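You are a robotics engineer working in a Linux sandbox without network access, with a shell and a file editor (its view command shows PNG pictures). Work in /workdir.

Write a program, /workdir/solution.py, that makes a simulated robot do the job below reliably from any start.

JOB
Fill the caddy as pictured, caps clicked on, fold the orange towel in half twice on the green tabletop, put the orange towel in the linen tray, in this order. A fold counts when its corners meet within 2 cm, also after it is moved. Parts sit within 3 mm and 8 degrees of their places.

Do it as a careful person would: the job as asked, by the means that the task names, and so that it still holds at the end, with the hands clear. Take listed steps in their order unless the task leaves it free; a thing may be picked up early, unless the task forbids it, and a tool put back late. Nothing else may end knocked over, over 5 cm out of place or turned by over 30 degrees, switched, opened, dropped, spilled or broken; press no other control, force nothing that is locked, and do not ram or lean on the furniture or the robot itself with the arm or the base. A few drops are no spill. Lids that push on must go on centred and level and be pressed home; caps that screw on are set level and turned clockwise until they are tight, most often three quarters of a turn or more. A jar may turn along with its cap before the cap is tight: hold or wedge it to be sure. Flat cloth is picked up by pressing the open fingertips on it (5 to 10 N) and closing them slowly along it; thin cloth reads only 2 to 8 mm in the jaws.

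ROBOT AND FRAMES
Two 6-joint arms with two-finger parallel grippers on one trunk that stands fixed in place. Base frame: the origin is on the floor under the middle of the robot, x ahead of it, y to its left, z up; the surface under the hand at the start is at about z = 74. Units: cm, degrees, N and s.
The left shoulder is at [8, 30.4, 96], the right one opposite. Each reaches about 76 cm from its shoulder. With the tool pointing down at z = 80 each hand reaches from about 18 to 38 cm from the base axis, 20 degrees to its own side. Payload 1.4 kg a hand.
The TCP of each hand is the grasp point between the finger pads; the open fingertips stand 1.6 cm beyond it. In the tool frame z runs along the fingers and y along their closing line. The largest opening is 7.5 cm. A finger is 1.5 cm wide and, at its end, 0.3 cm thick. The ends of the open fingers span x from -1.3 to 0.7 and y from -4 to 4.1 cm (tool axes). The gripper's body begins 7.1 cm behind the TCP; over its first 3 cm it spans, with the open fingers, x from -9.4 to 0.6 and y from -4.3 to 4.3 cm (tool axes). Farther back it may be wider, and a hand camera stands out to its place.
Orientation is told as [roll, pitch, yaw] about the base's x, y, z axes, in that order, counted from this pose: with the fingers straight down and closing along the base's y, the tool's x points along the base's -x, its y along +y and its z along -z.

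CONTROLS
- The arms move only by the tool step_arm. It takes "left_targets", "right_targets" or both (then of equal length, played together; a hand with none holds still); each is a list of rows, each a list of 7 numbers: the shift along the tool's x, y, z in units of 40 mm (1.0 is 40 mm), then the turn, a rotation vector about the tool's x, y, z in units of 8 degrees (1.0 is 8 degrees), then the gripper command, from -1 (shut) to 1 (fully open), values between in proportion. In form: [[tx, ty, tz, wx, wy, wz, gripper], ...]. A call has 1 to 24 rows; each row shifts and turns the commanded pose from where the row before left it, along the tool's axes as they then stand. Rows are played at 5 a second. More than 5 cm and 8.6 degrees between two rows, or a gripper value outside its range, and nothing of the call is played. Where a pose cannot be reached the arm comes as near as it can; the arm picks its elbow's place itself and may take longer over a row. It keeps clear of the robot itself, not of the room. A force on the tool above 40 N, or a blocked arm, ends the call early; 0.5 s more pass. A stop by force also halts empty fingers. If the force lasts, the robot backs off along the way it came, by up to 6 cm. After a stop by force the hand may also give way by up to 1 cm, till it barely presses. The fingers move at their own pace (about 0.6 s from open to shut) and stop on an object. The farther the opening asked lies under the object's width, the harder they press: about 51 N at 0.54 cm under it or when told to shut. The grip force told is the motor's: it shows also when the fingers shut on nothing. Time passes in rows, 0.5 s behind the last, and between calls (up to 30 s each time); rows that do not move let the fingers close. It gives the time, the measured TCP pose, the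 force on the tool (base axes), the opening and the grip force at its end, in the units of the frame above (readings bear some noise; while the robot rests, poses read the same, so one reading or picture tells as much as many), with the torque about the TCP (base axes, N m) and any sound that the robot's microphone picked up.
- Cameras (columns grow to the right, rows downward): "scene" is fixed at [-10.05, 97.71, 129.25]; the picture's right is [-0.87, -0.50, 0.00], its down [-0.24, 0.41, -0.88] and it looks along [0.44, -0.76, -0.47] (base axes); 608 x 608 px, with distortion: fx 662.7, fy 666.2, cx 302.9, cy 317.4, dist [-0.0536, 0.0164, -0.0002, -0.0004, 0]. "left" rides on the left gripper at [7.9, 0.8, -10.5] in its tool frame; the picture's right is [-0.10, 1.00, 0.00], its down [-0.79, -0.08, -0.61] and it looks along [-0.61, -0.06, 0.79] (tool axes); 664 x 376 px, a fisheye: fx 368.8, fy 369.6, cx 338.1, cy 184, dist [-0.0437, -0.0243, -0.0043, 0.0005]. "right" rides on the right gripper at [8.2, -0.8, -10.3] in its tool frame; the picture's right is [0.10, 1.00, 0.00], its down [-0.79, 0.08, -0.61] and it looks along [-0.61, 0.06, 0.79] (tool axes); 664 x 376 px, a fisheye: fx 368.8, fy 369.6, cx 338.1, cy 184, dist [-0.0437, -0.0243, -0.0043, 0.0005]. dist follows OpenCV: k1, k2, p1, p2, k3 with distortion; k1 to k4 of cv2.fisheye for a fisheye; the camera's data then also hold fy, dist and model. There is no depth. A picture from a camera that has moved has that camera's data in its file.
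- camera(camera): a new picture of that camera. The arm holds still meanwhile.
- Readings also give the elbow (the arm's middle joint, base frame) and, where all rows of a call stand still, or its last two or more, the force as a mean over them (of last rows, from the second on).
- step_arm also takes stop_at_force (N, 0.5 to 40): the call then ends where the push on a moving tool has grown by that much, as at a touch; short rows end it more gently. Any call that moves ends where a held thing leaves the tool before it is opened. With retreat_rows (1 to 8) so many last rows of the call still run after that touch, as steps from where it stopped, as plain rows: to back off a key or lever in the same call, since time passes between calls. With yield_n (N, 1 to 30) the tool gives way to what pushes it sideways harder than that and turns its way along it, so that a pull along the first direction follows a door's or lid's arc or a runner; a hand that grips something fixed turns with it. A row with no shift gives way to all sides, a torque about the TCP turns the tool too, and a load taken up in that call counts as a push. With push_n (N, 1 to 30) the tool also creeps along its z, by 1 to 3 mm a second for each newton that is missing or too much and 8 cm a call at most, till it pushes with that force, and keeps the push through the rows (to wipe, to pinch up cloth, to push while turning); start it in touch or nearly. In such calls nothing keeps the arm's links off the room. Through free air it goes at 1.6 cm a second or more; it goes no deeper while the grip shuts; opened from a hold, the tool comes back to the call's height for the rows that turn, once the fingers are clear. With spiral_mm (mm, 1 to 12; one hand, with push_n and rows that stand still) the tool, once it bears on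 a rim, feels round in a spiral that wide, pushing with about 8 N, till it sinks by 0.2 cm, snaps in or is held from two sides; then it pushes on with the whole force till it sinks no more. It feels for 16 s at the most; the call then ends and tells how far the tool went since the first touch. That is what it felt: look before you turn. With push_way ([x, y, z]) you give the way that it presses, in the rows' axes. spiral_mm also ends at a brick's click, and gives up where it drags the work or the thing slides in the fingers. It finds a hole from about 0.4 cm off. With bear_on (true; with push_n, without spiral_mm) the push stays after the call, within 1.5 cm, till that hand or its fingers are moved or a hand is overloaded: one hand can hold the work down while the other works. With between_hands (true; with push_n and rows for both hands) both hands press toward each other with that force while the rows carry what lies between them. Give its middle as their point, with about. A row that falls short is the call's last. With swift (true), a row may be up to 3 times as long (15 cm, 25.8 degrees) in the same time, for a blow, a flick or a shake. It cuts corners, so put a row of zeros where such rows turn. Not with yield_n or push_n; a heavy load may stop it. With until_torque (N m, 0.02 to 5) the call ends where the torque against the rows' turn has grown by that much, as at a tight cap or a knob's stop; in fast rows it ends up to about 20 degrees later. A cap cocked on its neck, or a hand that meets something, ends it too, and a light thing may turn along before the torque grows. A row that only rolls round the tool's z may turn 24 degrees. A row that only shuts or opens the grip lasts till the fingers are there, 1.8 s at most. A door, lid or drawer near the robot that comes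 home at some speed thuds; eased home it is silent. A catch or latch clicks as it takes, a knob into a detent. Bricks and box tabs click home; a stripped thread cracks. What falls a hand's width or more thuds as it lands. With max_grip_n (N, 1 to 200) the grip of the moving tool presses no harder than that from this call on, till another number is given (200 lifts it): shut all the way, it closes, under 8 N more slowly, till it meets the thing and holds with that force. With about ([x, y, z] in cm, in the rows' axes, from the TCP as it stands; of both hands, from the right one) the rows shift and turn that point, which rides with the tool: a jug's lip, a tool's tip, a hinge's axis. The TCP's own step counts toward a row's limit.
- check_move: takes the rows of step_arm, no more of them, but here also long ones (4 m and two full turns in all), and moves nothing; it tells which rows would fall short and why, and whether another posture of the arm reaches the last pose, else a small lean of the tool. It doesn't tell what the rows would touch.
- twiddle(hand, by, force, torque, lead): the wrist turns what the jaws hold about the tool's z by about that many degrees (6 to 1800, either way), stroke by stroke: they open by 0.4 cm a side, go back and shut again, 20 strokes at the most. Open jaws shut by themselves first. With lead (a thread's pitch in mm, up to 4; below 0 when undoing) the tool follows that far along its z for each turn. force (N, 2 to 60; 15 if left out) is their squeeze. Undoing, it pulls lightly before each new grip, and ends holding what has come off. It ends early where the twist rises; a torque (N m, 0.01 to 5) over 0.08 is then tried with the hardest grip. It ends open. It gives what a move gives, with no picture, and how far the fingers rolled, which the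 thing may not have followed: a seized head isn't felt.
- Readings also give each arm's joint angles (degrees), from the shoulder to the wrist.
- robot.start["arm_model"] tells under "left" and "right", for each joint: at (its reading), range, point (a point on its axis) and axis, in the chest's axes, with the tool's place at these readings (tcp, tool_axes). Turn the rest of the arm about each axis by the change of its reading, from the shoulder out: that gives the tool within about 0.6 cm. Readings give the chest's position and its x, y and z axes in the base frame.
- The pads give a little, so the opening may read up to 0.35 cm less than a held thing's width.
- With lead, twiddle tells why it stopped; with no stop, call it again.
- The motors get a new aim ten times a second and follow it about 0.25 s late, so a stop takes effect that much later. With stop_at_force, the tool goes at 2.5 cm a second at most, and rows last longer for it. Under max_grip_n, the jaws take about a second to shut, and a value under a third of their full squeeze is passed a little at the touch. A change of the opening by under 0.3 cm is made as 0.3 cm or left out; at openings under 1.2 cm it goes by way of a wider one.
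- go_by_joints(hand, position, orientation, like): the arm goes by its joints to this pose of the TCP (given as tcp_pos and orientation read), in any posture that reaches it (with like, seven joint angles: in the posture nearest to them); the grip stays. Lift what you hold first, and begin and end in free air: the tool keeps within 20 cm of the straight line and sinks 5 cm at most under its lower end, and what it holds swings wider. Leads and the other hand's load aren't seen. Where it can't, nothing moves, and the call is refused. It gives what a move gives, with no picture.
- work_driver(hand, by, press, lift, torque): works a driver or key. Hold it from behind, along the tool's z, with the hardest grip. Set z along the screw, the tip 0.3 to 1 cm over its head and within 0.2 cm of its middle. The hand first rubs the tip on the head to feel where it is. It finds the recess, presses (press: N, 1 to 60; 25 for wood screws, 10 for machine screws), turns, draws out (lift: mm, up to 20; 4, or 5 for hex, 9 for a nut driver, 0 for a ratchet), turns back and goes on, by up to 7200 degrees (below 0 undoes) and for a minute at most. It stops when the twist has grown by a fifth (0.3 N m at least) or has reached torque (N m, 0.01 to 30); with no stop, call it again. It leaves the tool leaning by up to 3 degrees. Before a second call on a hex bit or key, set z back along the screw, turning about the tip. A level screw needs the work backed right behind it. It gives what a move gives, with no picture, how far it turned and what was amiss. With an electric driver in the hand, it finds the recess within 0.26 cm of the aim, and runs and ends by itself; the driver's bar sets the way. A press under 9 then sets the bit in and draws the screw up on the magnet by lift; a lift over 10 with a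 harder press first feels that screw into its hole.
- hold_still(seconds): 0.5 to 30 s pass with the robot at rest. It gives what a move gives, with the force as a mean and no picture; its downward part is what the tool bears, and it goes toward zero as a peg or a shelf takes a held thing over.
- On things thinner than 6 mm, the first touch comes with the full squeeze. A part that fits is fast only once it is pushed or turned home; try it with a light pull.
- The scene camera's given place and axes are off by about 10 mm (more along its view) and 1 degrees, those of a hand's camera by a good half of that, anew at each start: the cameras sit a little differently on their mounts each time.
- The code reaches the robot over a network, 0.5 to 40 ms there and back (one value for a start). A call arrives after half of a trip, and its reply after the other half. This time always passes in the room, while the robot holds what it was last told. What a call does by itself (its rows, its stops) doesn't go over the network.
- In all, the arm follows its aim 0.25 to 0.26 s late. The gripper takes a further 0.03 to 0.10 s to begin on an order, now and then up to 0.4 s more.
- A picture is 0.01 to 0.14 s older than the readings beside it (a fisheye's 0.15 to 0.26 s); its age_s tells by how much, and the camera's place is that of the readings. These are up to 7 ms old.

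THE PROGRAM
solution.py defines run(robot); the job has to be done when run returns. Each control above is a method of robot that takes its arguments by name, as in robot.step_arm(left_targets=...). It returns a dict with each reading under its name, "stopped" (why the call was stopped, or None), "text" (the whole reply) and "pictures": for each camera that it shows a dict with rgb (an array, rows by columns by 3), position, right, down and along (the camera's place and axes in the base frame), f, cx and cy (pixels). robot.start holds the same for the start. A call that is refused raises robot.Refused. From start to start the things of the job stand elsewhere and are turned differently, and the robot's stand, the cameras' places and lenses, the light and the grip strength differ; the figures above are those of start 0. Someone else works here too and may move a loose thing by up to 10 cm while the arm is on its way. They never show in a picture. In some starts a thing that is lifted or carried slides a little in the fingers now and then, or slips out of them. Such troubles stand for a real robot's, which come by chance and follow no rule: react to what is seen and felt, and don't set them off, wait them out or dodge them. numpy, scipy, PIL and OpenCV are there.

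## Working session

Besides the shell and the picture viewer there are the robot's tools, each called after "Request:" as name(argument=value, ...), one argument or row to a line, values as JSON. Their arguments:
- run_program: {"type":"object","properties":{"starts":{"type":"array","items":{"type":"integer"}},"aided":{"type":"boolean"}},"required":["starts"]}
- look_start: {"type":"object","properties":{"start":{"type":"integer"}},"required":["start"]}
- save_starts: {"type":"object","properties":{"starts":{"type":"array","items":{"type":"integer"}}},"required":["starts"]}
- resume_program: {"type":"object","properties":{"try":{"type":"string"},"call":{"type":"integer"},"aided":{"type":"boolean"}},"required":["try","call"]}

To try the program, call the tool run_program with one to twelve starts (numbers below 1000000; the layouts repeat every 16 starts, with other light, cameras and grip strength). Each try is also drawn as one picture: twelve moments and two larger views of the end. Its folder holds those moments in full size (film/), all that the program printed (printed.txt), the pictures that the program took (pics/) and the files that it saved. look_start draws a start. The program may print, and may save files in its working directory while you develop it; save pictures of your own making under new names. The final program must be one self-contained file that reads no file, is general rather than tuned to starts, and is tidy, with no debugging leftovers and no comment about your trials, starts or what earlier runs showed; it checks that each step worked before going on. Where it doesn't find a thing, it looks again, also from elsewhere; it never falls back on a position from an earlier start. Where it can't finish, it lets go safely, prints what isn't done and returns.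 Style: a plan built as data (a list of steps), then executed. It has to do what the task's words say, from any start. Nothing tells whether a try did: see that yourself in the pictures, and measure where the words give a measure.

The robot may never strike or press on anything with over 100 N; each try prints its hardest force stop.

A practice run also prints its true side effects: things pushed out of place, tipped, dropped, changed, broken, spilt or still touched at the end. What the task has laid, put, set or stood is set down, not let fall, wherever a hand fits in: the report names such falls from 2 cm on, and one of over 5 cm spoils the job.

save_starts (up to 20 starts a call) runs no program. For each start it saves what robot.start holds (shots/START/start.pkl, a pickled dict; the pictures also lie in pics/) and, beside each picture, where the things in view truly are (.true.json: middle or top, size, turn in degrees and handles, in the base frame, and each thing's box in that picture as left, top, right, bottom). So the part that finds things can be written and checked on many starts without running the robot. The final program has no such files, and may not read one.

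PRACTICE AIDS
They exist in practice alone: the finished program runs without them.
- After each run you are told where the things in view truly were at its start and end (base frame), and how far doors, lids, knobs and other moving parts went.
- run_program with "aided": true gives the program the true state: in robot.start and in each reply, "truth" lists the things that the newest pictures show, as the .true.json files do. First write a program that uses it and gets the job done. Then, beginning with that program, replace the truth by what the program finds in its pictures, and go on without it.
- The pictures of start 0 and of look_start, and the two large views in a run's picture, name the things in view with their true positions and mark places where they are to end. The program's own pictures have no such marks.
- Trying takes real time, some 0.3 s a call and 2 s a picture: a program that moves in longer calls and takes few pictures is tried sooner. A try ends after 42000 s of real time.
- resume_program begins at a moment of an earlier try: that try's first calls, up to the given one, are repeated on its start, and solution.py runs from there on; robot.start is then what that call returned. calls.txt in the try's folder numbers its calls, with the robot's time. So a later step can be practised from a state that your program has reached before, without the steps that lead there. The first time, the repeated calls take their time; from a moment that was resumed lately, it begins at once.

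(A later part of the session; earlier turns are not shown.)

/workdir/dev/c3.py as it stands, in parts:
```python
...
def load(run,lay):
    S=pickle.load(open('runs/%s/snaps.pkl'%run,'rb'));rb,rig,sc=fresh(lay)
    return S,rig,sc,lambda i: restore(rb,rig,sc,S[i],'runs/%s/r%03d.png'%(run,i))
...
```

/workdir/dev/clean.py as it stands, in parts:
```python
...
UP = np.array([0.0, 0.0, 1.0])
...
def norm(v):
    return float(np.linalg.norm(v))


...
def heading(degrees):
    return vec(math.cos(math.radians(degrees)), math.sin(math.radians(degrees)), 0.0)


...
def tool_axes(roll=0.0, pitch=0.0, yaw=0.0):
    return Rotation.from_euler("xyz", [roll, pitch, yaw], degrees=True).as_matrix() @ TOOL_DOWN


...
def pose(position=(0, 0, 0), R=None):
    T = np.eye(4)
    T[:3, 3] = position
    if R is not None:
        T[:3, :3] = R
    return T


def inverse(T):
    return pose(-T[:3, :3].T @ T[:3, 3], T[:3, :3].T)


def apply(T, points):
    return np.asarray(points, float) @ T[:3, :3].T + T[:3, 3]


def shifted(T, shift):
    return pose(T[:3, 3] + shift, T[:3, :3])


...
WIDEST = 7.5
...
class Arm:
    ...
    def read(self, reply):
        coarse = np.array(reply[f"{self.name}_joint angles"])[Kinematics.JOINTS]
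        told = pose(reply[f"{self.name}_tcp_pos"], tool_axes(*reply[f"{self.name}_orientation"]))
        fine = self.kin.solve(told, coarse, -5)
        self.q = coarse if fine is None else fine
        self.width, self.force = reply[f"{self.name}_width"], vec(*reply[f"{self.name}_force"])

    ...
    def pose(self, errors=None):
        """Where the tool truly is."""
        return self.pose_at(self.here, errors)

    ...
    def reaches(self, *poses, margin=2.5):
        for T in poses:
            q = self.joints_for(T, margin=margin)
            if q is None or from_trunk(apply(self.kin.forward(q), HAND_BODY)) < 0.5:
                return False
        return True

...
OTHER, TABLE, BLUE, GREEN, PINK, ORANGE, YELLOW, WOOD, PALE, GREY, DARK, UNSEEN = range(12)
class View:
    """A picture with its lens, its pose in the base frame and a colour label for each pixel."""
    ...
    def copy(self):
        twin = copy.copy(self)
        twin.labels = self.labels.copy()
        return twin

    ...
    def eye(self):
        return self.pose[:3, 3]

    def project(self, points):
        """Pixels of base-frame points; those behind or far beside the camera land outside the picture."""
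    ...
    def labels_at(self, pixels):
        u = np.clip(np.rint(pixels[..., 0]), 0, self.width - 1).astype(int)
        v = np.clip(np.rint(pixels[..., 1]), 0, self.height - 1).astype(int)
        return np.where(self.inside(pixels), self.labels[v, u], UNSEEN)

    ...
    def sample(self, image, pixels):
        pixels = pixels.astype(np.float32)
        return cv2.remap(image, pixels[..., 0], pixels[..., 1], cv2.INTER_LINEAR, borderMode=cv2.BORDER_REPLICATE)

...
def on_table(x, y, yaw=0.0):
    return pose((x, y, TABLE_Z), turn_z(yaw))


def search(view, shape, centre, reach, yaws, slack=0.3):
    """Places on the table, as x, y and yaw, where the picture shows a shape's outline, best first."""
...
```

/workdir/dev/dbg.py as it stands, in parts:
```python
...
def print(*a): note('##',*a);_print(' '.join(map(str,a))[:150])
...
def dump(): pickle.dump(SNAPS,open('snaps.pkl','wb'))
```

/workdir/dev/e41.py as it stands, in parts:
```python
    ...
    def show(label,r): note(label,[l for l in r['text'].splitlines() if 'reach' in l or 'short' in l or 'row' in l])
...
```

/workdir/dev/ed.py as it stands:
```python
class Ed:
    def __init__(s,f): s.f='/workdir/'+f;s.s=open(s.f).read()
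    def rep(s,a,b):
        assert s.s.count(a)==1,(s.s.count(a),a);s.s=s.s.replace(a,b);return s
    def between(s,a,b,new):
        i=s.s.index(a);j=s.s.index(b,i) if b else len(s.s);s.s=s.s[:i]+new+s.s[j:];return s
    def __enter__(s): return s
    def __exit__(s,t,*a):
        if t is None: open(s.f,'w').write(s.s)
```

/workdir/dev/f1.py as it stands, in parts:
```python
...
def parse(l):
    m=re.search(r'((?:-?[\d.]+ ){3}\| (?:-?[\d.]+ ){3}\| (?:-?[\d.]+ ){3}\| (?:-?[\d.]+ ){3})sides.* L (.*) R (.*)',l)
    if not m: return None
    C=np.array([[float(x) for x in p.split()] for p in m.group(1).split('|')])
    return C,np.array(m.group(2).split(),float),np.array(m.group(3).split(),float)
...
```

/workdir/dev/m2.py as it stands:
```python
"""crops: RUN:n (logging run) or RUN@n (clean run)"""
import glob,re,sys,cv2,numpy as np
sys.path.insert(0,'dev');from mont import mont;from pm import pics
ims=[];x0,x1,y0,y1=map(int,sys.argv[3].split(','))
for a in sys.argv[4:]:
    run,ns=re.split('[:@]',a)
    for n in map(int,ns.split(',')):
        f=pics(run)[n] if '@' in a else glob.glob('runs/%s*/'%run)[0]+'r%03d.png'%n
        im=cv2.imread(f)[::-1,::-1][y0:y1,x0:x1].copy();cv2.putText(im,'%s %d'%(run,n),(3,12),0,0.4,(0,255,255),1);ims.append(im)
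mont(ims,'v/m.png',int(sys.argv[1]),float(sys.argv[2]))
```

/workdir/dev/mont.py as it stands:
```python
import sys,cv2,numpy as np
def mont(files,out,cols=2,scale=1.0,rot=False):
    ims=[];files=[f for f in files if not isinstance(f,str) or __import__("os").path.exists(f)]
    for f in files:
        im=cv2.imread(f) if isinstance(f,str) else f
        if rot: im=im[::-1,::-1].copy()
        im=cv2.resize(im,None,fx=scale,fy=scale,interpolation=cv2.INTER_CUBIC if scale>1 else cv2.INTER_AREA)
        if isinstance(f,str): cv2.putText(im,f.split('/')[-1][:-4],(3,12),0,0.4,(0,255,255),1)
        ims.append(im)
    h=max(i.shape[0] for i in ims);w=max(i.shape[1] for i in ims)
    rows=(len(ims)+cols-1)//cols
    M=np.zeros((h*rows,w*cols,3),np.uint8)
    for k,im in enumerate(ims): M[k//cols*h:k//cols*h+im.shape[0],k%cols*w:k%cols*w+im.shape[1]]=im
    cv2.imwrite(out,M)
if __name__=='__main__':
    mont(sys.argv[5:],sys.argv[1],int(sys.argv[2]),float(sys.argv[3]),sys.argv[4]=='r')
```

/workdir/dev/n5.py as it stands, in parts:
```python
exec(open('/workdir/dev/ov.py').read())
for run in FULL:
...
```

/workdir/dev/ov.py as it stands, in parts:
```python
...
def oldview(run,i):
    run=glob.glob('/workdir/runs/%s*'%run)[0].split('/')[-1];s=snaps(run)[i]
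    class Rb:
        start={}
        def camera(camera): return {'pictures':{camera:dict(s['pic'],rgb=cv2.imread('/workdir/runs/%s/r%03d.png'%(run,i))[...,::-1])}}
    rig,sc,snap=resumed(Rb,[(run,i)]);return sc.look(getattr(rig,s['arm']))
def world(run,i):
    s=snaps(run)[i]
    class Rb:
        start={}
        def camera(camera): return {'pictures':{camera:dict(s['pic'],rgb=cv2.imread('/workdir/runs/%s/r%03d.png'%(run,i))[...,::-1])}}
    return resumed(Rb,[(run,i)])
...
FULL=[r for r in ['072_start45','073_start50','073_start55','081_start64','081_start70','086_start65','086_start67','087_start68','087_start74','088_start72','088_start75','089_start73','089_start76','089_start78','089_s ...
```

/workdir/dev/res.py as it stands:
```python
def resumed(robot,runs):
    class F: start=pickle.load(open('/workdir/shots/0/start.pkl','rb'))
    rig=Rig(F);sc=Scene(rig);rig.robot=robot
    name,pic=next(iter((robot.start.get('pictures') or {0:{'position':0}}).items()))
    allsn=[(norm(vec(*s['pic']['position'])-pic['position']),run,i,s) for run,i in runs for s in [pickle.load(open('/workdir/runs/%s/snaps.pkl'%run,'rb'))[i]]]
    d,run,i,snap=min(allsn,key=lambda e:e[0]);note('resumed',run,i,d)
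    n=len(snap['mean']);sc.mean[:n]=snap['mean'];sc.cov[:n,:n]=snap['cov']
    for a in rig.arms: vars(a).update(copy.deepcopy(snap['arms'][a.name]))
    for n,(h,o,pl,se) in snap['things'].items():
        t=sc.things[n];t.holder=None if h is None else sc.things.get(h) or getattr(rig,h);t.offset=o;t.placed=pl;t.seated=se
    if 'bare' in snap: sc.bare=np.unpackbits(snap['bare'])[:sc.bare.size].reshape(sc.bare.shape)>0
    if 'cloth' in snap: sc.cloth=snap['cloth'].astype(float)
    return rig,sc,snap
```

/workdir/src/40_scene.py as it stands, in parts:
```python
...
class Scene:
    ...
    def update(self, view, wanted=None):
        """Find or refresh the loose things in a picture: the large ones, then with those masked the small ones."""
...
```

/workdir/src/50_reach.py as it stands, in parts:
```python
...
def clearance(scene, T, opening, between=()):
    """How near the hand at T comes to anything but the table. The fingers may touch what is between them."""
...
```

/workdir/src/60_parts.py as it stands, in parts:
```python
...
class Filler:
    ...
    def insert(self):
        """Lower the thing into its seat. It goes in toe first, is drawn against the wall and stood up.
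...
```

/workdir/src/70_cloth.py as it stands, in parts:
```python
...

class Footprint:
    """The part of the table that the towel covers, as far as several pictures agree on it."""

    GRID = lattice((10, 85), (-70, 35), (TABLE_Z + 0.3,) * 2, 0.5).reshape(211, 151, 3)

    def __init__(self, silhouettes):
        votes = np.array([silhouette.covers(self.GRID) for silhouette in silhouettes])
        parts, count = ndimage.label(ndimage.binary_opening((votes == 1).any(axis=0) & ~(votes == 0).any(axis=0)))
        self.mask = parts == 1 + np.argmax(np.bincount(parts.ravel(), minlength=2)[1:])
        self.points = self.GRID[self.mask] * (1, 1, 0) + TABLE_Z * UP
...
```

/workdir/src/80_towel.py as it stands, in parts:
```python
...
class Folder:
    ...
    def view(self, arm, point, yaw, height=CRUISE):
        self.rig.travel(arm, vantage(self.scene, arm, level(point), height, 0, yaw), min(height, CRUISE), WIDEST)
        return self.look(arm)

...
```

```bash
cd /workdir; sed -n 1,140p src/30_vision.py
```

```text
# ---------------------------------------------------------------- pictures

OTHER, TABLE, BLUE, GREEN, PINK, ORANGE, YELLOW, WOOD, PALE, GREY, DARK, UNSEEN = range(12)


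class View:
    """A picture with its lens, its pose in the base frame and a colour label for each pixel."""

    def __init__(self, picture):
        self.rgb = np.asarray(picture["rgb"], np.float32)
        self.height, self.width = self.rgb.shape[:2]
        self.focal = vec(picture["f"], picture["fy"])
        self.centre = vec(picture["cx"], picture["cy"])
        self.dist = np.array(picture["dist"], float)
        self.fisheye = picture["model"] == "fisheye"
        self.pose = camera_pose(picture)
        self.labels = self.label_colours()

    def label_colours(self):
        """Colours are judged against the tabletop's, which takes out exposure and colour cast."""
        level = np.log(cv2.GaussianBlur(self.rgb, (0, 0), 0.7) + 8)
        red, blue, bright = level[..., 0] - level[..., 1], level[..., 2] - level[..., 1], level.max(axis=2)
        table = (red < -0.07) & (red > -0.45) & (blue < -0.03) & (blue > -0.45) & (bright > 4.2)
        usual = (-0.16, -0.21, 5.0)
        if table.sum() > 4000:
            usual = [np.median(channel[table]) for channel in (red, blue, bright)]
        red, blue, bright = red - usual[0], blue - usual[1], bright - usual[2]
        shade = np.minimum(bright, 0)
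        labels = np.full(red.shape, OTHER, np.uint8)
        neutral = (red > 0.08) & (red < 0.42) & (blue > -0.16) & (blue < 0.42)
        labels[neutral] = GREY
        labels[neutral & (bright > -0.3)] = PALE
        labels[(bright < -0.55) & (red > -0.05) & (red < 0.5) & (blue > -0.25)] = DARK
        labels[(red < 0.085) & (blue < 0.13) & (blue > -0.6)] = TABLE
        labels[(red > 0.15) & (blue < -0.2)] = WOOD
        labels[(bright < -1.05) | ((bright < -0.7) & (red > 0.085))] = DARK
        labels[(red > 0.1) & (red < 0.62) & (blue < -0.6 + 0.3 * shade)] = YELLOW
        labels[(red > 0.56 - 0.15 * shade) & (blue < 0.08)] = ORANGE
        labels[(red > 0.42 - 0.1 * shade) & (blue > 0.13)] = PINK
        labels[(red < 0.1) & (blue - 0.25 * red > 0.42)] = BLUE
        labels[(red < -0.1) & (blue < -0.1) & (red + blue < -0.42 + 0.65 * shade)] = GREEN
        self.creamy, self.ruddy = bright - 3 * blue, red
        return labels

    def copy(self):
        twin = copy.copy(self)
        twin.labels = self.labels.copy()
        return twin

    @property
    def eye(self):
        return self.pose[:3, 3]

    def project(self, points):
        """Pixels of base-frame points; those behind or far beside the camera land outside the picture."""
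        local = (np.asarray(points, float) - self.eye) @ self.pose[:3, :3]
        radius = np.maximum(np.hypot(local[..., 0], local[..., 1]), 1e-9)
        angle = np.arctan2(radius, local[..., 2])
        k = self.dist
        if self.fisheye:
            a = angle * angle
            spread = np.where(angle < 1.15, angle * (1 + a * (k[0] + a * (k[1] + a * (k[2] + a * k[3])))), 2 * angle)
        else:
            a = np.tan(np.minimum(angle, 1.0)) ** 2
            spread = np.sqrt(a) * (1 + a * (k[0] + a * k[1]))
        return self.centre + self.focal * local[..., :2] * (spread / radius)[..., None]

    def rays(self, pixels):
        flat = (np.asarray(pixels, float) - self.centre) / self.focal
        spread = np.maximum(np.linalg.norm(flat, axis=-1), 1e-9)
        k, guess = self.dist, spread
        for _ in range(12):
            a = guess * guess
            grown = 1 + a * (k[0] + a * (k[1] + (a * (k[2] + a * k[3]) if self.fisheye else 0)))
            guess = np.minimum(spread / grown, 1.25)
        angle = guess if self.fisheye else np.arctan(guess)
        local = np.concatenate([flat * (np.sin(angle) / spread)[..., None], np.cos(angle)[..., None]], axis=-1)
        return local @ self.pose[:3, :3].T

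    def on_level(self, pixels, z):
        rays = self.rays(pixels)
        return self.eye + rays * ((z - self.eye[2]) / np.minimum(rays[..., 2], -1e-3))[..., None]

    def inside(self, pixels, border=0):
        u, v = pixels[..., 0], pixels[..., 1]
        within_lens = np.linalg.norm((pixels - self.centre) / self.focal, axis=-1) < 0.93
        return (u >= border) & (v >= border) & (u <= self.width - 1 - border) & (v <= self.height - 1 - border) & within_lens

    def labels_at(self, pixels):
        u = np.clip(np.rint(pixels[..., 0]), 0, self.width - 1).astype(int)
        v = np.clip(np.rint(pixels[..., 1]), 0, self.height - 1).astype(int)
        return np.where(self.inside(pixels), self.labels[v, u], UNSEEN)

    def cover(self, shape, T, grow=0):
        """The pixels that a shape takes up."""
        mask = np.zeros((self.height, self.width), np.uint8)
        for piece in shape:
            pixels = self.project(apply(T, piece.points))
            if self.inside(pixels, -30).any():
                cv2.fillConvexPoly(mask, cv2.convexHull(np.rint(pixels).astype(np.int32)), 1)
        kernel = np.ones((2 * abs(grow) + 1,) * 2, np.uint8)
        return (cv2.dilate if grow > 0 else cv2.erode)(mask, kernel) > 0

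    def facing(self, solids):
        """The pixels whose rays meet large solids that stand in the base frame."""
        grid = np.stack(np.meshgrid(np.arange(2, self.width, 4), np.arange(2, self.height, 4)), axis=-1)
        met = np.any([np.isfinite(solid.entry(self.eye, self.rays(grid).reshape(-1, 3))) for solid in solids], axis=0)
        return cv2.resize(met.reshape(grid.shape[:2]).astype(np.uint8), (self.width, self.height)) > 0

    def showing(self, colours, labels=None):
        return (colours >> (self.labels if labels is None else labels).astype(int)) & 1 > 0

    def sample(self, image, pixels):
        pixels = pixels.astype(np.float32)
        return cv2.remap(image, pixels[..., 0], pixels[..., 1], cv2.INTER_LINEAR, borderMode=cv2.BORDER_REPLICATE)

    def find_edges(self, pixels, normals, colours, reach, against_dark):
        """Along each normal, how far off the nearest place lies where the wanted colour ends (nan: none)."""
        offsets = np.arange(-reach - 4, reach + 4.01, 0.5)
        lines = pixels[:, None] + offsets[None, :, None] * normals[:, None]
        labels = self.labels_at(lines)
        own = self.showing(colours[:, None], labels).astype(int)
        unknown = (labels == UNSEEN) | ((labels == DARK) & (own == 0) & (not against_dark))
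        middle = np.arange(8, len(offsets) - 8)
        before = sum(own[:, middle - k] for k in (0, 1, 3, 5))
        after = sum(own[:, middle + k] | unknown[:, middle + k] for k in (3, 5, 7))
        ends = (before == 4) & (own[:, middle + 1] == 0) & (after == 0)
        nearest = middle[np.argmin(np.where(ends, np.abs(offsets[middle]), 1e3), axis=1)]
        window = np.arange(-6, 7)
        profile = self.sample(self.rgb, lines)[np.arange(len(pixels))[:, None], nearest[:, None] + window]
        change = profile[:, -2:].mean(axis=1) - profile[:, :2].mean(axis=1)
        slope = np.einsum("nkc,nc->nk", profile[:, 2:] - profile[:, :-2], unit(change))
        weight = np.maximum(slope - 0.4 * slope.max(axis=1, keepdims=True), 0)
        found = offsets[nearest] + 0.5 * (weight @ window[1:-1]) / np.maximum(weight.sum(axis=1), 1e-6)
        found[~ends.any(axis=1) | (np.linalg.norm(change, axis=1) < 12)] = np.nan
        return found, ~unknown[:, len(offsets) // 2 + np.arange(-6, 7, 3)].any(axis=1)


# ---------------------------------------------------------------- shapes and their outlines
```

```bash
cd /workdir; python3 dev/m2.py 3 1.7 310,570,170,340 092_start81:216,380 092_start82:299,360 092_start83:250,324 092_start86:139,275 092_start90:139,419
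```

```text
(no output)
```

View /workdir/v/m.png

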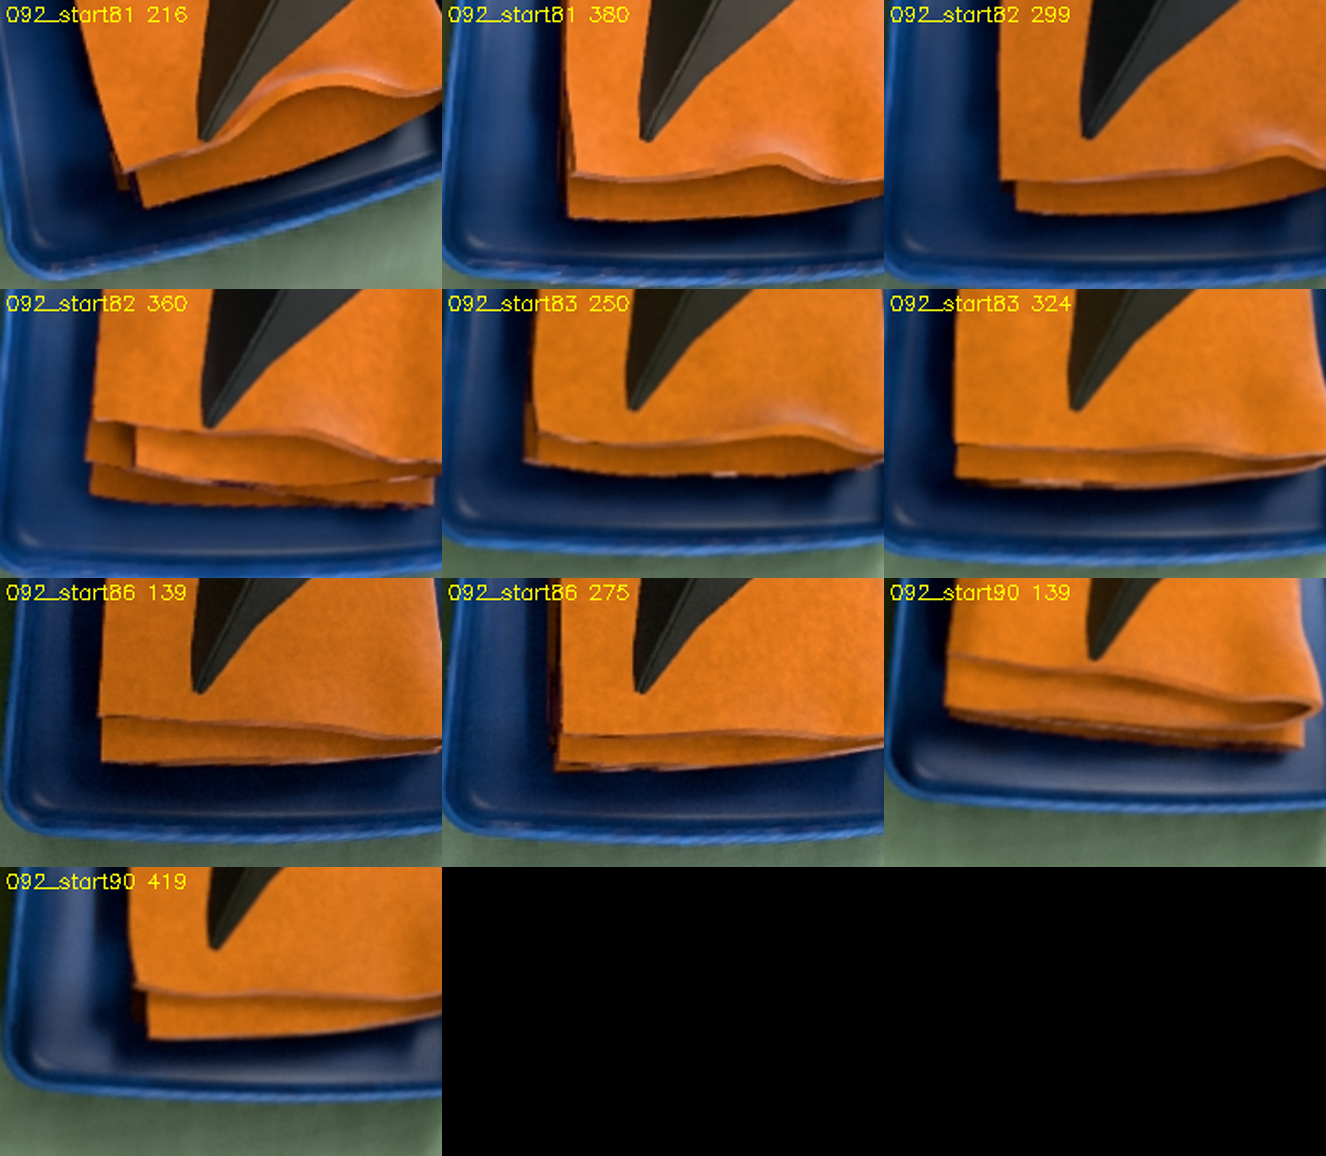

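```bash
cd /workdir; cat > dev/k1.py <<'E'
"""rectified corner views with true corners"""
exec(open('/workdir/dev/ov.py').read())
exec(open('dev/f1.py').read().split('for f in')[0])
from scipy.spatial.distance import pdist
CASES=[]
for f in sorted(glob.glob('runs/092*/log.txt')):
    run=f.split('/')[1];C=None
    for l in open(f):
        p=parse(l)
        if p: C=p[0]
        m=re.match(r'\s*\[(\d+) c\d+\] stack (\w+) (\d) \[(.*?)\] (\S+)',l)
        if m: CASES.append((run,int(m.group(1)),m.group(2),int(m.group(3)),on_table(*map(float,m.group(4).split()),float(m.group(5))),C))
if __name__=='__main__':
    out=[]
    for run,i,arm,b,G,C in CASES:
        v=oldview(run,i);v.arm=None;out.append((run,i,arm,b,G,C,dict(vars(v))))
        print(run,i,arm,b,'eye',apply(inverse(G),v.eye).round(1),'true',pdist(C[:,:2]).max().round(1))
    pickle.dump(out,open('dev/K1.pkl','wb'))
E
python3 dev/k1.py | awk '$4==0'
cat > dev/k2.py <<'E'
exec(open('/workdir/dev/ov.py').read())
ims=[]
for run,i,arm,b,G,C,d in pickle.load(open('dev/K1.pkl','rb')):
    if b: continue
    v=View.__new__(View);vars(v).update(d)
    x,y=np.meshgrid(np.arange(3,-7,-0.04),np.arange(-7,3,0.04));P=apply(G,np.stack([x,y,0*x+(2 if arm=='right' else 1.5)],-1))
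    im=v.sample(v.rgb,v.project(P))[...,::-1].astype(np.uint8).copy();cv2.putText(im,'%s %d'%(run[-2:],i),(3,12),0,0.4,(0,255,255),1);ims.append(im)
mont(ims,'v/m.png',5,1.05)
E
python3 dev/k2.py
```

```text
092_start81 207 left 0 eye [-0.2  1.  24. ] true 1.3
092_start81 216 right 0 eye [ 0.4  0.9 23.4] true 1.5
092_start81 372 left 0 eye [-0.3  1.  24.3] true 1.1
092_start81 380 right 0 eye [ 0.1  0.8 23.6] true 1.4
092_start82 291 left 0 eye [-0.4  3.1 22.4] true 1.5
092_start82 299 right 0 eye [ 0.3  0.3 23.2] true 1.3
092_start82 352 left 0 eye [-0.   0.7 22.7] true 1.5
092_start82 360 right 0 eye [ 0.2  0.3 23.2] true 2.5
092_start83 242 left 0 eye [-0.2  5.1 24. ] true 1.3
092_start83 250 right 0 eye [ 0.1  0.9 22.7] true 0.9
092_start83 316 left 0 eye [-0.1  5.3 23.6] true 1.6
092_start83 324 right 0 eye [-0.1  0.7 22.5] true 1.4
092_start86 131 left 0 eye [-0.   1.7 23.6] true 1.4
092_start86 139 right 0 eye [ 0.3  1.1 23.3] true 1.5
092_start86 267 left 0 eye [ 0.2  1.7 23.1] true 1.6
092_start86 275 right 0 eye [ 0.   1.2 23.4] true 1.3
092_start90 131 left 0 eye [-0.4  5.8 23.8] true 1.5
092_start90 139 right 0 eye [ 0.3  2.2 23.1] true 1.9
092_start90 411 left 0 eye [-0.4  5.5 23.9] true 1.2
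092_start90 419 right 0 eye [ 0.4  2.1 23.4] true 1.8
```

View /workdir/v/m.png

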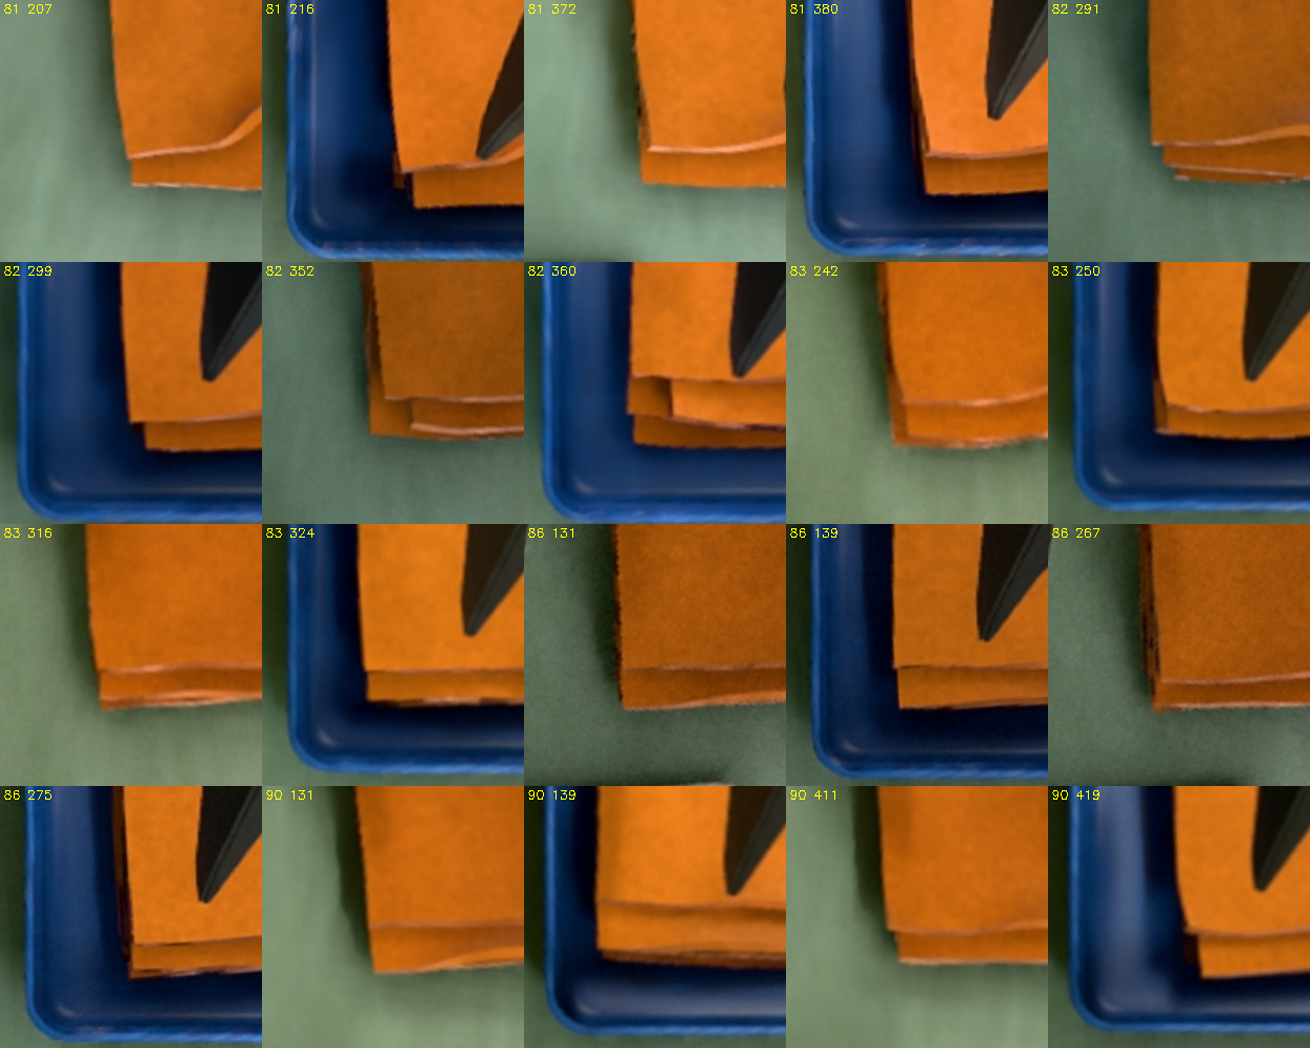

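```bash
cd /workdir; cat > dev/k3.py <<'E'
exec(open('/workdir/dev/ov.py').read())
from scipy.spatial.distance import pdist
def corner_gap(view, guess):
    cell=0.08
    grid = np.arange(-8, 4, cell)
    pixels = view.project(apply(guess, np.stack([*np.meshgrid(grid, grid), np.zeros((len(grid),) * 2)], axis=-1)))
    labels=view.labels_at(pixels)
    cloth = ndimage.binary_opening((view.sample(view.ruddy,pixels) > 0.4)&(labels!=UNSEEN), iterations=2)
    seen = ndimage.binary_erosion(labels!=UNSEEN, iterations=4,border_value=1)
    light = np.log(view.sample(view.rgb, pixels) + 40)
    edges=[]
    for sigma,order in (((1.5,3,0),(1,0,0)),((3,1.5,0),(0,1,0))):
        slope=np.linalg.norm(ndimage.gaussian_filter(light,sigma,order),axis=2)/cell
        edges.append(seen&(slope>max(T0,K*np.median(slope[cloth]))))
    ends,sides=(np.where(cloth,g,-99).max(axis=a) for a,g in ((0,grid[:,None]),(1,grid[None])))
    side=np.median(sides[(grid>ends.max()-4)&(grid<ends.max()-2)])
    near=(grid>side-2.2)&(grid<side-0.7)
    end=np.median(ends[near])
    top_end=np.median(np.where(edges[0]&(grid>end-4)[:,None],grid[:,None],end).min(axis=0)[near])+0.2
    rows=(grid>top_end-1.4)&(grid<top_end-0.5)
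    top_side=np.median(np.where(edges[1]&(grid>side-3)[None],grid[None],side+1).min(axis=1)[rows])+0.25
    rows=(grid>top_end-0.5)&(grid<end-0.3)
    gap=np.hypot(sides[rows]-top_side,grid[rows]+0.3-top_end).max(initial=0)
    im=view.sample(view.rgb,pixels)[...,::-1].astype(np.uint8).copy();im[edges[0]&cloth,0]=200;im[edges[1]&cloth,1]=200
    im=cv2.resize(im,None,fx=2,fy=2);cv2.circle(im,(int((top_side+8)/cell*2),int((top_end+8)/cell*2)),3,(255,255,255),1)
    return gap,end-top_end,side-top_side,im[20:270,20:280].copy()
T0,K=map(float,sys.argv[1:3]);ims=[];E=[]
for run,i,arm,b,G,C,d in pickle.load(open('dev/K1.pkl','rb')):
    if b: continue
    v=View.__new__(View);vars(v).update(d)
    gap,a,s,im=corner_gap(v,shifted(G,(2 if arm=='right' else 1.6)*UP));t=pdist(C[:,:2]).max();E.append(gap-t)
    cv2.putText(im,'%s %d  %.1f true %.1f'%(run[-2:],i,gap,t),(3,12),0,0.45,(0,255,255),1);ims.append(im)
print(np.array(E),np.mean(E),np.std(E))
mont(ims,'v/m.png',5,1.0)
E
python3 dev/k3.py 0.2 4
```

```text
[ 0.06  0.21  0.28  0.23  0.14  0.    0.02  0.16  0.47  0.31 -0.07  0.07  0.14  0.27 -0.53  0.    0.43  0.45  0.22  0.07] 0.14635541898087917 0.21536078518126175
```

View /workdir/v/m.png

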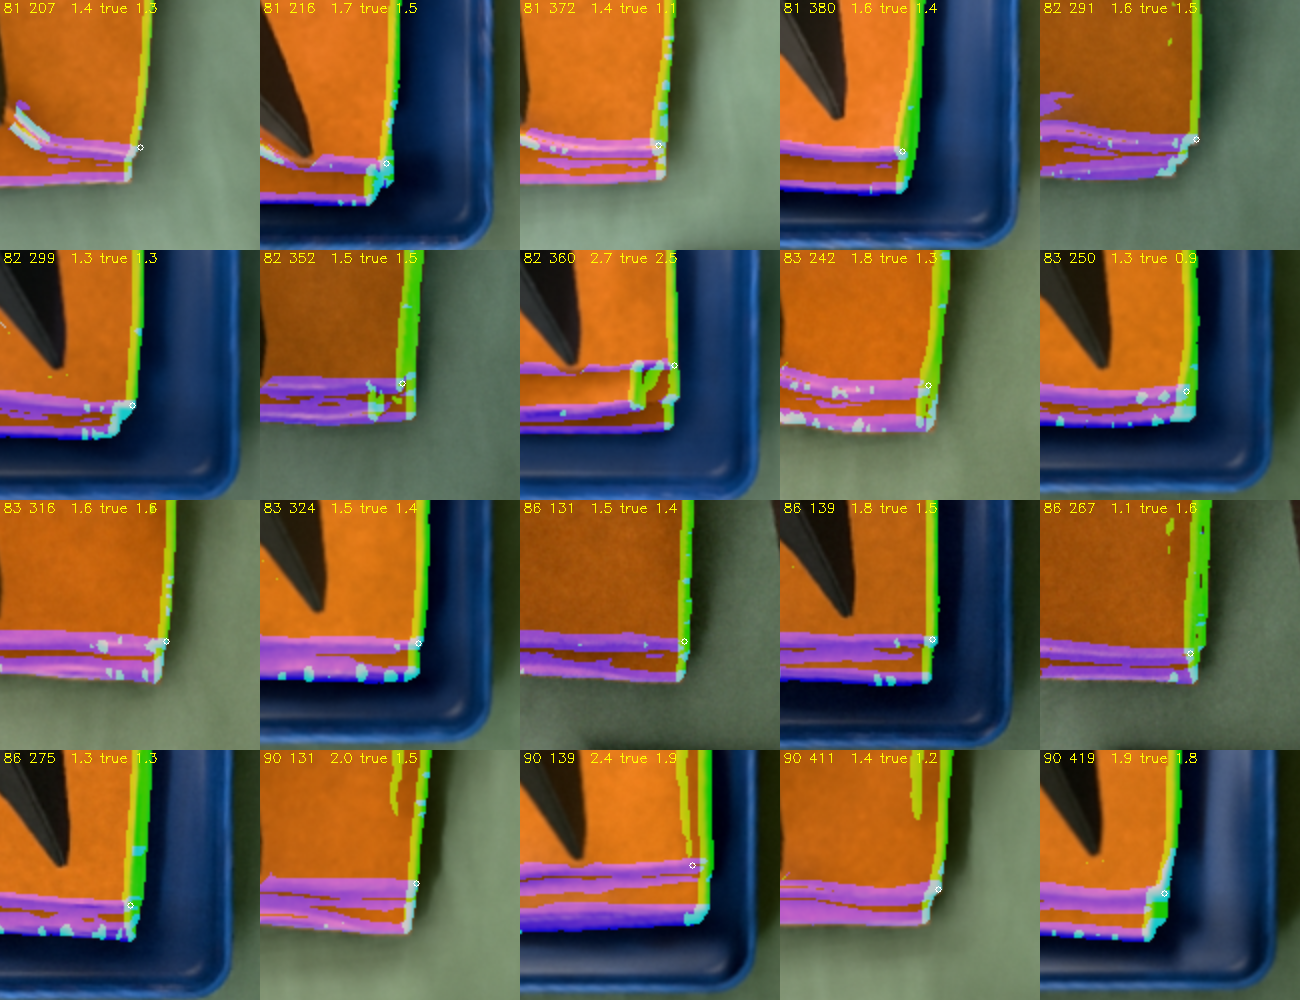

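```bash
cd /workdir; python3 - <<'E'
import sys;sys.path.insert(0,'dev')
from ed import Ed
with Ed('src/70_cloth.py') as e:
    e.rep('''class Footprint:
''','''def corner_gap(view, guess):
    """How far the top layer's corner lies from those that show under it, seen from straight above. None if they do not show.

    The guess at the corners' place has x and y pointing out of the cloth.
    """
    grid = np.arange(-8, 4, 0.08)
    x, y = np.meshgrid(grid, grid)
    pixels = view.project(apply(guess, np.stack([x, y, 0 * x], axis=-1)))
    seen = ndimage.binary_erosion(view.labels_at(pixels) != UNSEEN, iterations=4, border_value=1)
    cloth = ndimage.binary_opening(seen & (view.sample(view.ruddy, pixels) > 0.4), iterations=2)
    light = np.log(view.sample(view.rgb, pixels) + 40)

    def edges(axis, least):
        order = np.eye(3, dtype=int)[axis]
        slope = np.linalg.norm(ndimage.gaussian_filter(light, (3, 3, 0) - 1.5 * order, order), axis=2)
        return seen & (slope > max(least, 4 * np.median(slope[cloth]))) & (slope == ndimage.maximum_filter1d(slope, 9, axis))

    ends, sides = np.where(cloth, y, -99).max(axis=0), np.where(cloth, x, -99).max(axis=1)
    if min(ends.max(), sides.max()) < -3.5:
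        return None
    side = np.median(sides[np.abs(grid - ends.max() + 3) < 1])
    columns = np.abs(grid - side + 1.3) < 0.7
    if not columns.any():
        return None
    end = np.median(ends[columns])
    top_end = np.median(np.where(edges(0, 0.016) & (y > end - 4), y, end).min(axis=0)[columns])
    top_side = np.median(np.where(edges(1, 0.03) & (x > side - 3), x, side).min(axis=1)[np.abs(grid - top_end + 0.8) < 0.4])
    rows = (grid > top_end - 0.5) & (grid < end - 0.3)
    return np.hypot(sides[rows] - top_side, grid[rows] + 0.3 - top_end).max(initial=0)


class Footprint:
''')
s=open('dev/k3.py').read()
s=s[:s.index('def corner_gap')]+'''E=[]
for run,i,arm,b,G,C,d in pickle.load(open('dev/K1.pkl','rb')):
    if b: continue
    v=View.__new__(View);vars(v).update(d)
    gap=corner_gap(v,shifted(G,(2 if arm=='right' else 1.6)*UP));t=pdist(C[:,:2]).max();E.append(gap-t)
    print(run,i,arm,'%.2f %.2f %5.2f'%(gap,t,gap-t),apply(inverse(G),v.eye).round(1))
print(np.mean(E),np.std(E))
'''
open('dev/k3.py','w').write(s)
E
python3 dev/k3.py
```

```text
092_start81 207 left 1.07 1.30 -0.23 [-0.2  1.  24. ]
092_start81 216 right 1.53 1.49  0.04 [ 0.4  0.9 23.4]
092_start81 372 left 1.18 1.12  0.06 [-0.3  1.  24.3]
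092_start81 380 right 1.50 1.40  0.10 [ 0.1  0.8 23.6]
092_start82 291 left 1.46 1.50 -0.04 [-0.4  3.1 22.4]
092_start82 299 right 1.27 1.35 -0.07 [ 0.3  0.3 23.2]
092_start82 352 left 1.45 1.51 -0.06 [-0.   0.7 22.7]
092_start82 360 right 2.62 2.50  0.12 [ 0.2  0.3 23.2]
092_start83 242 left 1.50 1.32  0.19 [-0.2  5.1 24. ]
092_start83 250 right 0.94 0.95 -0.01 [ 0.1  0.9 22.7]
092_start83 316 left 1.28 1.63 -0.35 [-0.1  5.3 23.6]
092_start83 324 right 1.42 1.39  0.03 [-0.1  0.7 22.5]
092_start86 131 left 1.42 1.40  0.02 [-0.   1.7 23.6]
092_start86 139 right 1.83 1.51  0.31 [ 0.3  1.1 23.3]
092_start86 267 left 0.90 1.61 -0.71 [ 0.2  1.7 23.1]
092_start86 275 right 1.27 1.30 -0.03 [ 0.   1.2 23.4]
092_start90 131 left 1.60 1.53  0.07 [-0.4  5.8 23.8]
092_start90 139 right 2.29 1.92  0.37 [ 0.3  2.2 23.1]
092_start90 411 left 1.20 1.22 -0.02 [-0.4  5.5 23.9]
092_start90 419 right 1.73 1.84 -0.11 [ 0.4  2.1 23.4]
-0.015698001779159764 0.22336515059120654
```

```bash
cd /workdir; cat dev/n5.py; grep -n "def park" -A16 src/60_parts.py; cat > dev/n6.py <<'E'
exec(open('/workdir/dev/ov.py').read())
exec(open('dev/f1.py').read().split('for f in')[0])
for run in FULL[5:]+['092_start%d'%k for k in (81,82,83,86,90)]:
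    seen=set()
    for l in open('runs/%s/log.txt'%run):
        k='patted' if 'patted' in l else 'tray' if ' in tray ' in l else None
        if not k or k in seen or not parse(l): continue
        seen.add(k);i=int(re.search(r'\[(\d+)',l).group(1));rig,sc,snap=world(run,i);c=parse(l)[0].mean(axis=0);s=''
        for arm in rig.arms[::-1]:
            for off in (0,4):
                s+=' '+arm.name[0]+':'
                for yaw in range(-120,121,30):
                    R=tool_axes(0,21-2.5*off,yaw);T=pose(c+21.5*UP-off*heading(yaw)-R@arm.mount[:3,3],R)
                    s+='#' if arm.reaches(T) and clearance(sc,T,WIDEST)>1.5 else '.'
        print(run,k,c.round(),s,T[2,3].round())
E
python3 dev/n6.py
```

```text
exec(open('/workdir/dev/ov.py').read())
for run in FULL:
    L=open('runs/%s/log.txt'%run).read()
    m=re.findall(r'\[(\d+) c\d+\] s\d+ in tray',L)
    if not m or run<'081': continue
    n=int(m[-1]);rig,sc,snap=world(run,n);F=Folder(rig,sc);F.folding=snap['state']['folding']
    for a in rig.arms: a.q=a.joints_for(station(*PARK[a.name]));a.restart(a.q)
    tray=sc.tray.pose();tray=on_table(*tray[:2,3],wrap(bearing(tray[:3,0])+90,180)-90)
    print(run,tray[:2,3],round(sc.tray.spot[2]),round(bearing(tray[:3,0])))
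    for arm,g in ((rig.left,F.folding@pose((16.5,24,0))),(rig.right,on_table(*apply(tray, (-12.8, 8.3, 0))[:2], F.yaw_at(tray)))):
        s=''
        for beyond,pitch in ((4,10),(8,0),(0,22)):
            T=vantage(sc,arm,apply(g,(beyond,0,1.5)),85.,pitch,bearing(g[:3,0])-90)
            s+=' %s %s'%(apply(inverse(g),apply(T,arm.mount[:3,3])).round(),tool_angles(T[:3,:3]).round())
        print('  ',arm.name,s)
    arm=rig.right;tips = [apply(tray, (-8, 0, 30)), *apply(F.folding, OUT_OF_TRAY)]
    pinch = Pinch(apply(tray, (-8, 0, 2.6)), tray[:3, 0], WIDEST, F.yaw_at(tray), 0, 0)
    print('   out',arm.reaches(Hands.pinching(pinch,7.5),Hands.pinching(pinch,0)),[(t.round().tolist(),round(clearance(sc,leant_out(arm,hand_at(t,facing(arm,t))),0))) for t in tips])
23:def park(rig, arm):
24-    """Take a hand out of the way, and aim it afresh, since its aim drifts over many rows."""
25-    place = station(*PARK[arm.name])
26-    if arm.adrift or arm.opening < WIDEST or norm(difference(arm.pose(), place)[:3]) > 2:
27-        rig.travel(arm, place, 93.0, WIDEST)
28-        arm.adrift = True
29-        rig.settle(arm)
30-
31-
32-def clicked(sounds):
33-    return "snap" in sounds or "click" in sounds
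34-
35-
36-class Filler:
37-    """Takes the loose parts with the left hand and seats them."""
38-
39-    def __init__(self, rig, scene):
086_start65 patted [40. 20. 75.]  r:......... r:......... l:###....#. l:########. 85.0
086_start65 tray [ 50. -12.  76.]  r:.#......# r:.##.....# l:......... l:......... 86.0
086_start67 patted [48.  8. 75.]  r:......... r:......... l:#........ l:#.....##. 85.0
086_start67 tray [ 52. -28.  76.]  r:##.....## r:##.....## l:......... l:......... 86.0
087_start68 patted [45. 10. 75.]  r:......... r:......... l:#.....##. l:##...###. 85.0
087_start68 tray [ 46. -24.  76.]  r:###....## r:.###.#### l:......... l:......... 86.0
087_start74 patted [45.  8. 75.]  r:......... r:......... l:#.....##. l:##...###. 85.0
087_start74 tray [ 44. -25.  76.]  r:###...### r:######### l:......... l:......... 86.0
088_start72 patted [41. 19. 75.]  r:......... r:......... l:###..###. l:########. 85.0
088_start72 tray [ 47. -14.  76.]  r:.##.....# r:.##....## l:......... l:......... 86.0
088_start75 patted [46. 13. 75.]  r:......... r:......... l:##....##. l:##...###. 85.0
088_start75 tray [ 49. -23.  76.]  r:##.....## r:.##...### l:......... l:......... 86.0
089_start73 patted [44. 18. 75.]  r:......... r:......... l:##....##. l:###..###. 85.0
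089_start73 tray [ 46. -15.  76.]  r:.##....## r:.###..### l:......... l:......... 86.0
089_start76 patted [47.  5. 75.]  r:......... r:......... l:#.....#.. l:#.....##. 85.0
089_start76 tray [ 45. -28.  76.]  r:###...### r:######### l:......... l:......... 86.0
089_start78 patted [42. 14. 75.]  r:......... r:......... l:##....##. l:###..###. 85.0
089_start78 tray [ 45. -21.  76.]  r:.##....## r:.###..### l:......... l:......... 86.0
089_start79 patted [44. 13. 75.]  r:......... r:......... l:##.....#. l:###..###. 85.0
089_start79 tray [ 44. -21.  76.]  r:.##....## r:.######## l:......... l:......... 86.0
091_start85 patted [41. 22. 75.]  r:......... r:......... l:##....### l:########. 85.0
091_start85 tray [ 50. -11.  76.]  r:.#......# r:.##.....# l:......... l:......... 86.0
091_start87 patted [46. 11. 75.]  r:......... r:......... l:#.....##. l:##....##. 85.0
091_start87 tray [ 49. -23.  76.]  r:##.....## r:.##...### l:......... l:......... 86.0
091_start88 patted [41. 18. 76.]  r:......... r:......... l:##...###. l:########. 86.0
091_start88 tray [ 45. -14.  76.]  r:.##....## r:.###...## l:......... l:......... 86.0
091_start108 patted [46.  5. 76.]  r:......... r:......... l:#......#. l:#.....##. 85.0
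091_start108 tray [ 46. -30.  76.]  r:##....### r:####.#### l:......... l:......... 86.0
092_start81 patted [39. 20. 75.]  r:......... r:......... l:###..#.#. l:########. 85.0
092_start81 tray [ 52. -11.  76.]  r:.#......# r:.#......# l:......... l:......... 86.0
092_start82 patted [45. 10. 75.]  r:......... r:......... l:#........ l:##...###. 85.0
092_start82 tray [ 44. -24.  76.]  r:###....## r:.######## l:......... l:......... 85.0
092_start83 patted [46. 10. 75.]  r:......... r:......... l:#.....#.. l:##....##. 85.0
092_start83 tray [ 49. -24.  76.]  r:##.....## r:###...### l:......... l:......... 86.0
092_start86 patted [48.  7. 75.]  r:......... r:......... l:#........ l:#.....#.. 85.0
092_start86 tray [ 46. -27.  76.]  r:###....## r:####.#### l:......... l:......... 86.0
092_start90 patted [49.  9. 75.]  r:......... r:......... l:#.....##. l:#.....##. 85.0
092_start90 tray [ 51. -25.  76.]  r:##.....## r:##.....## l:......... l:......... 86.0
```

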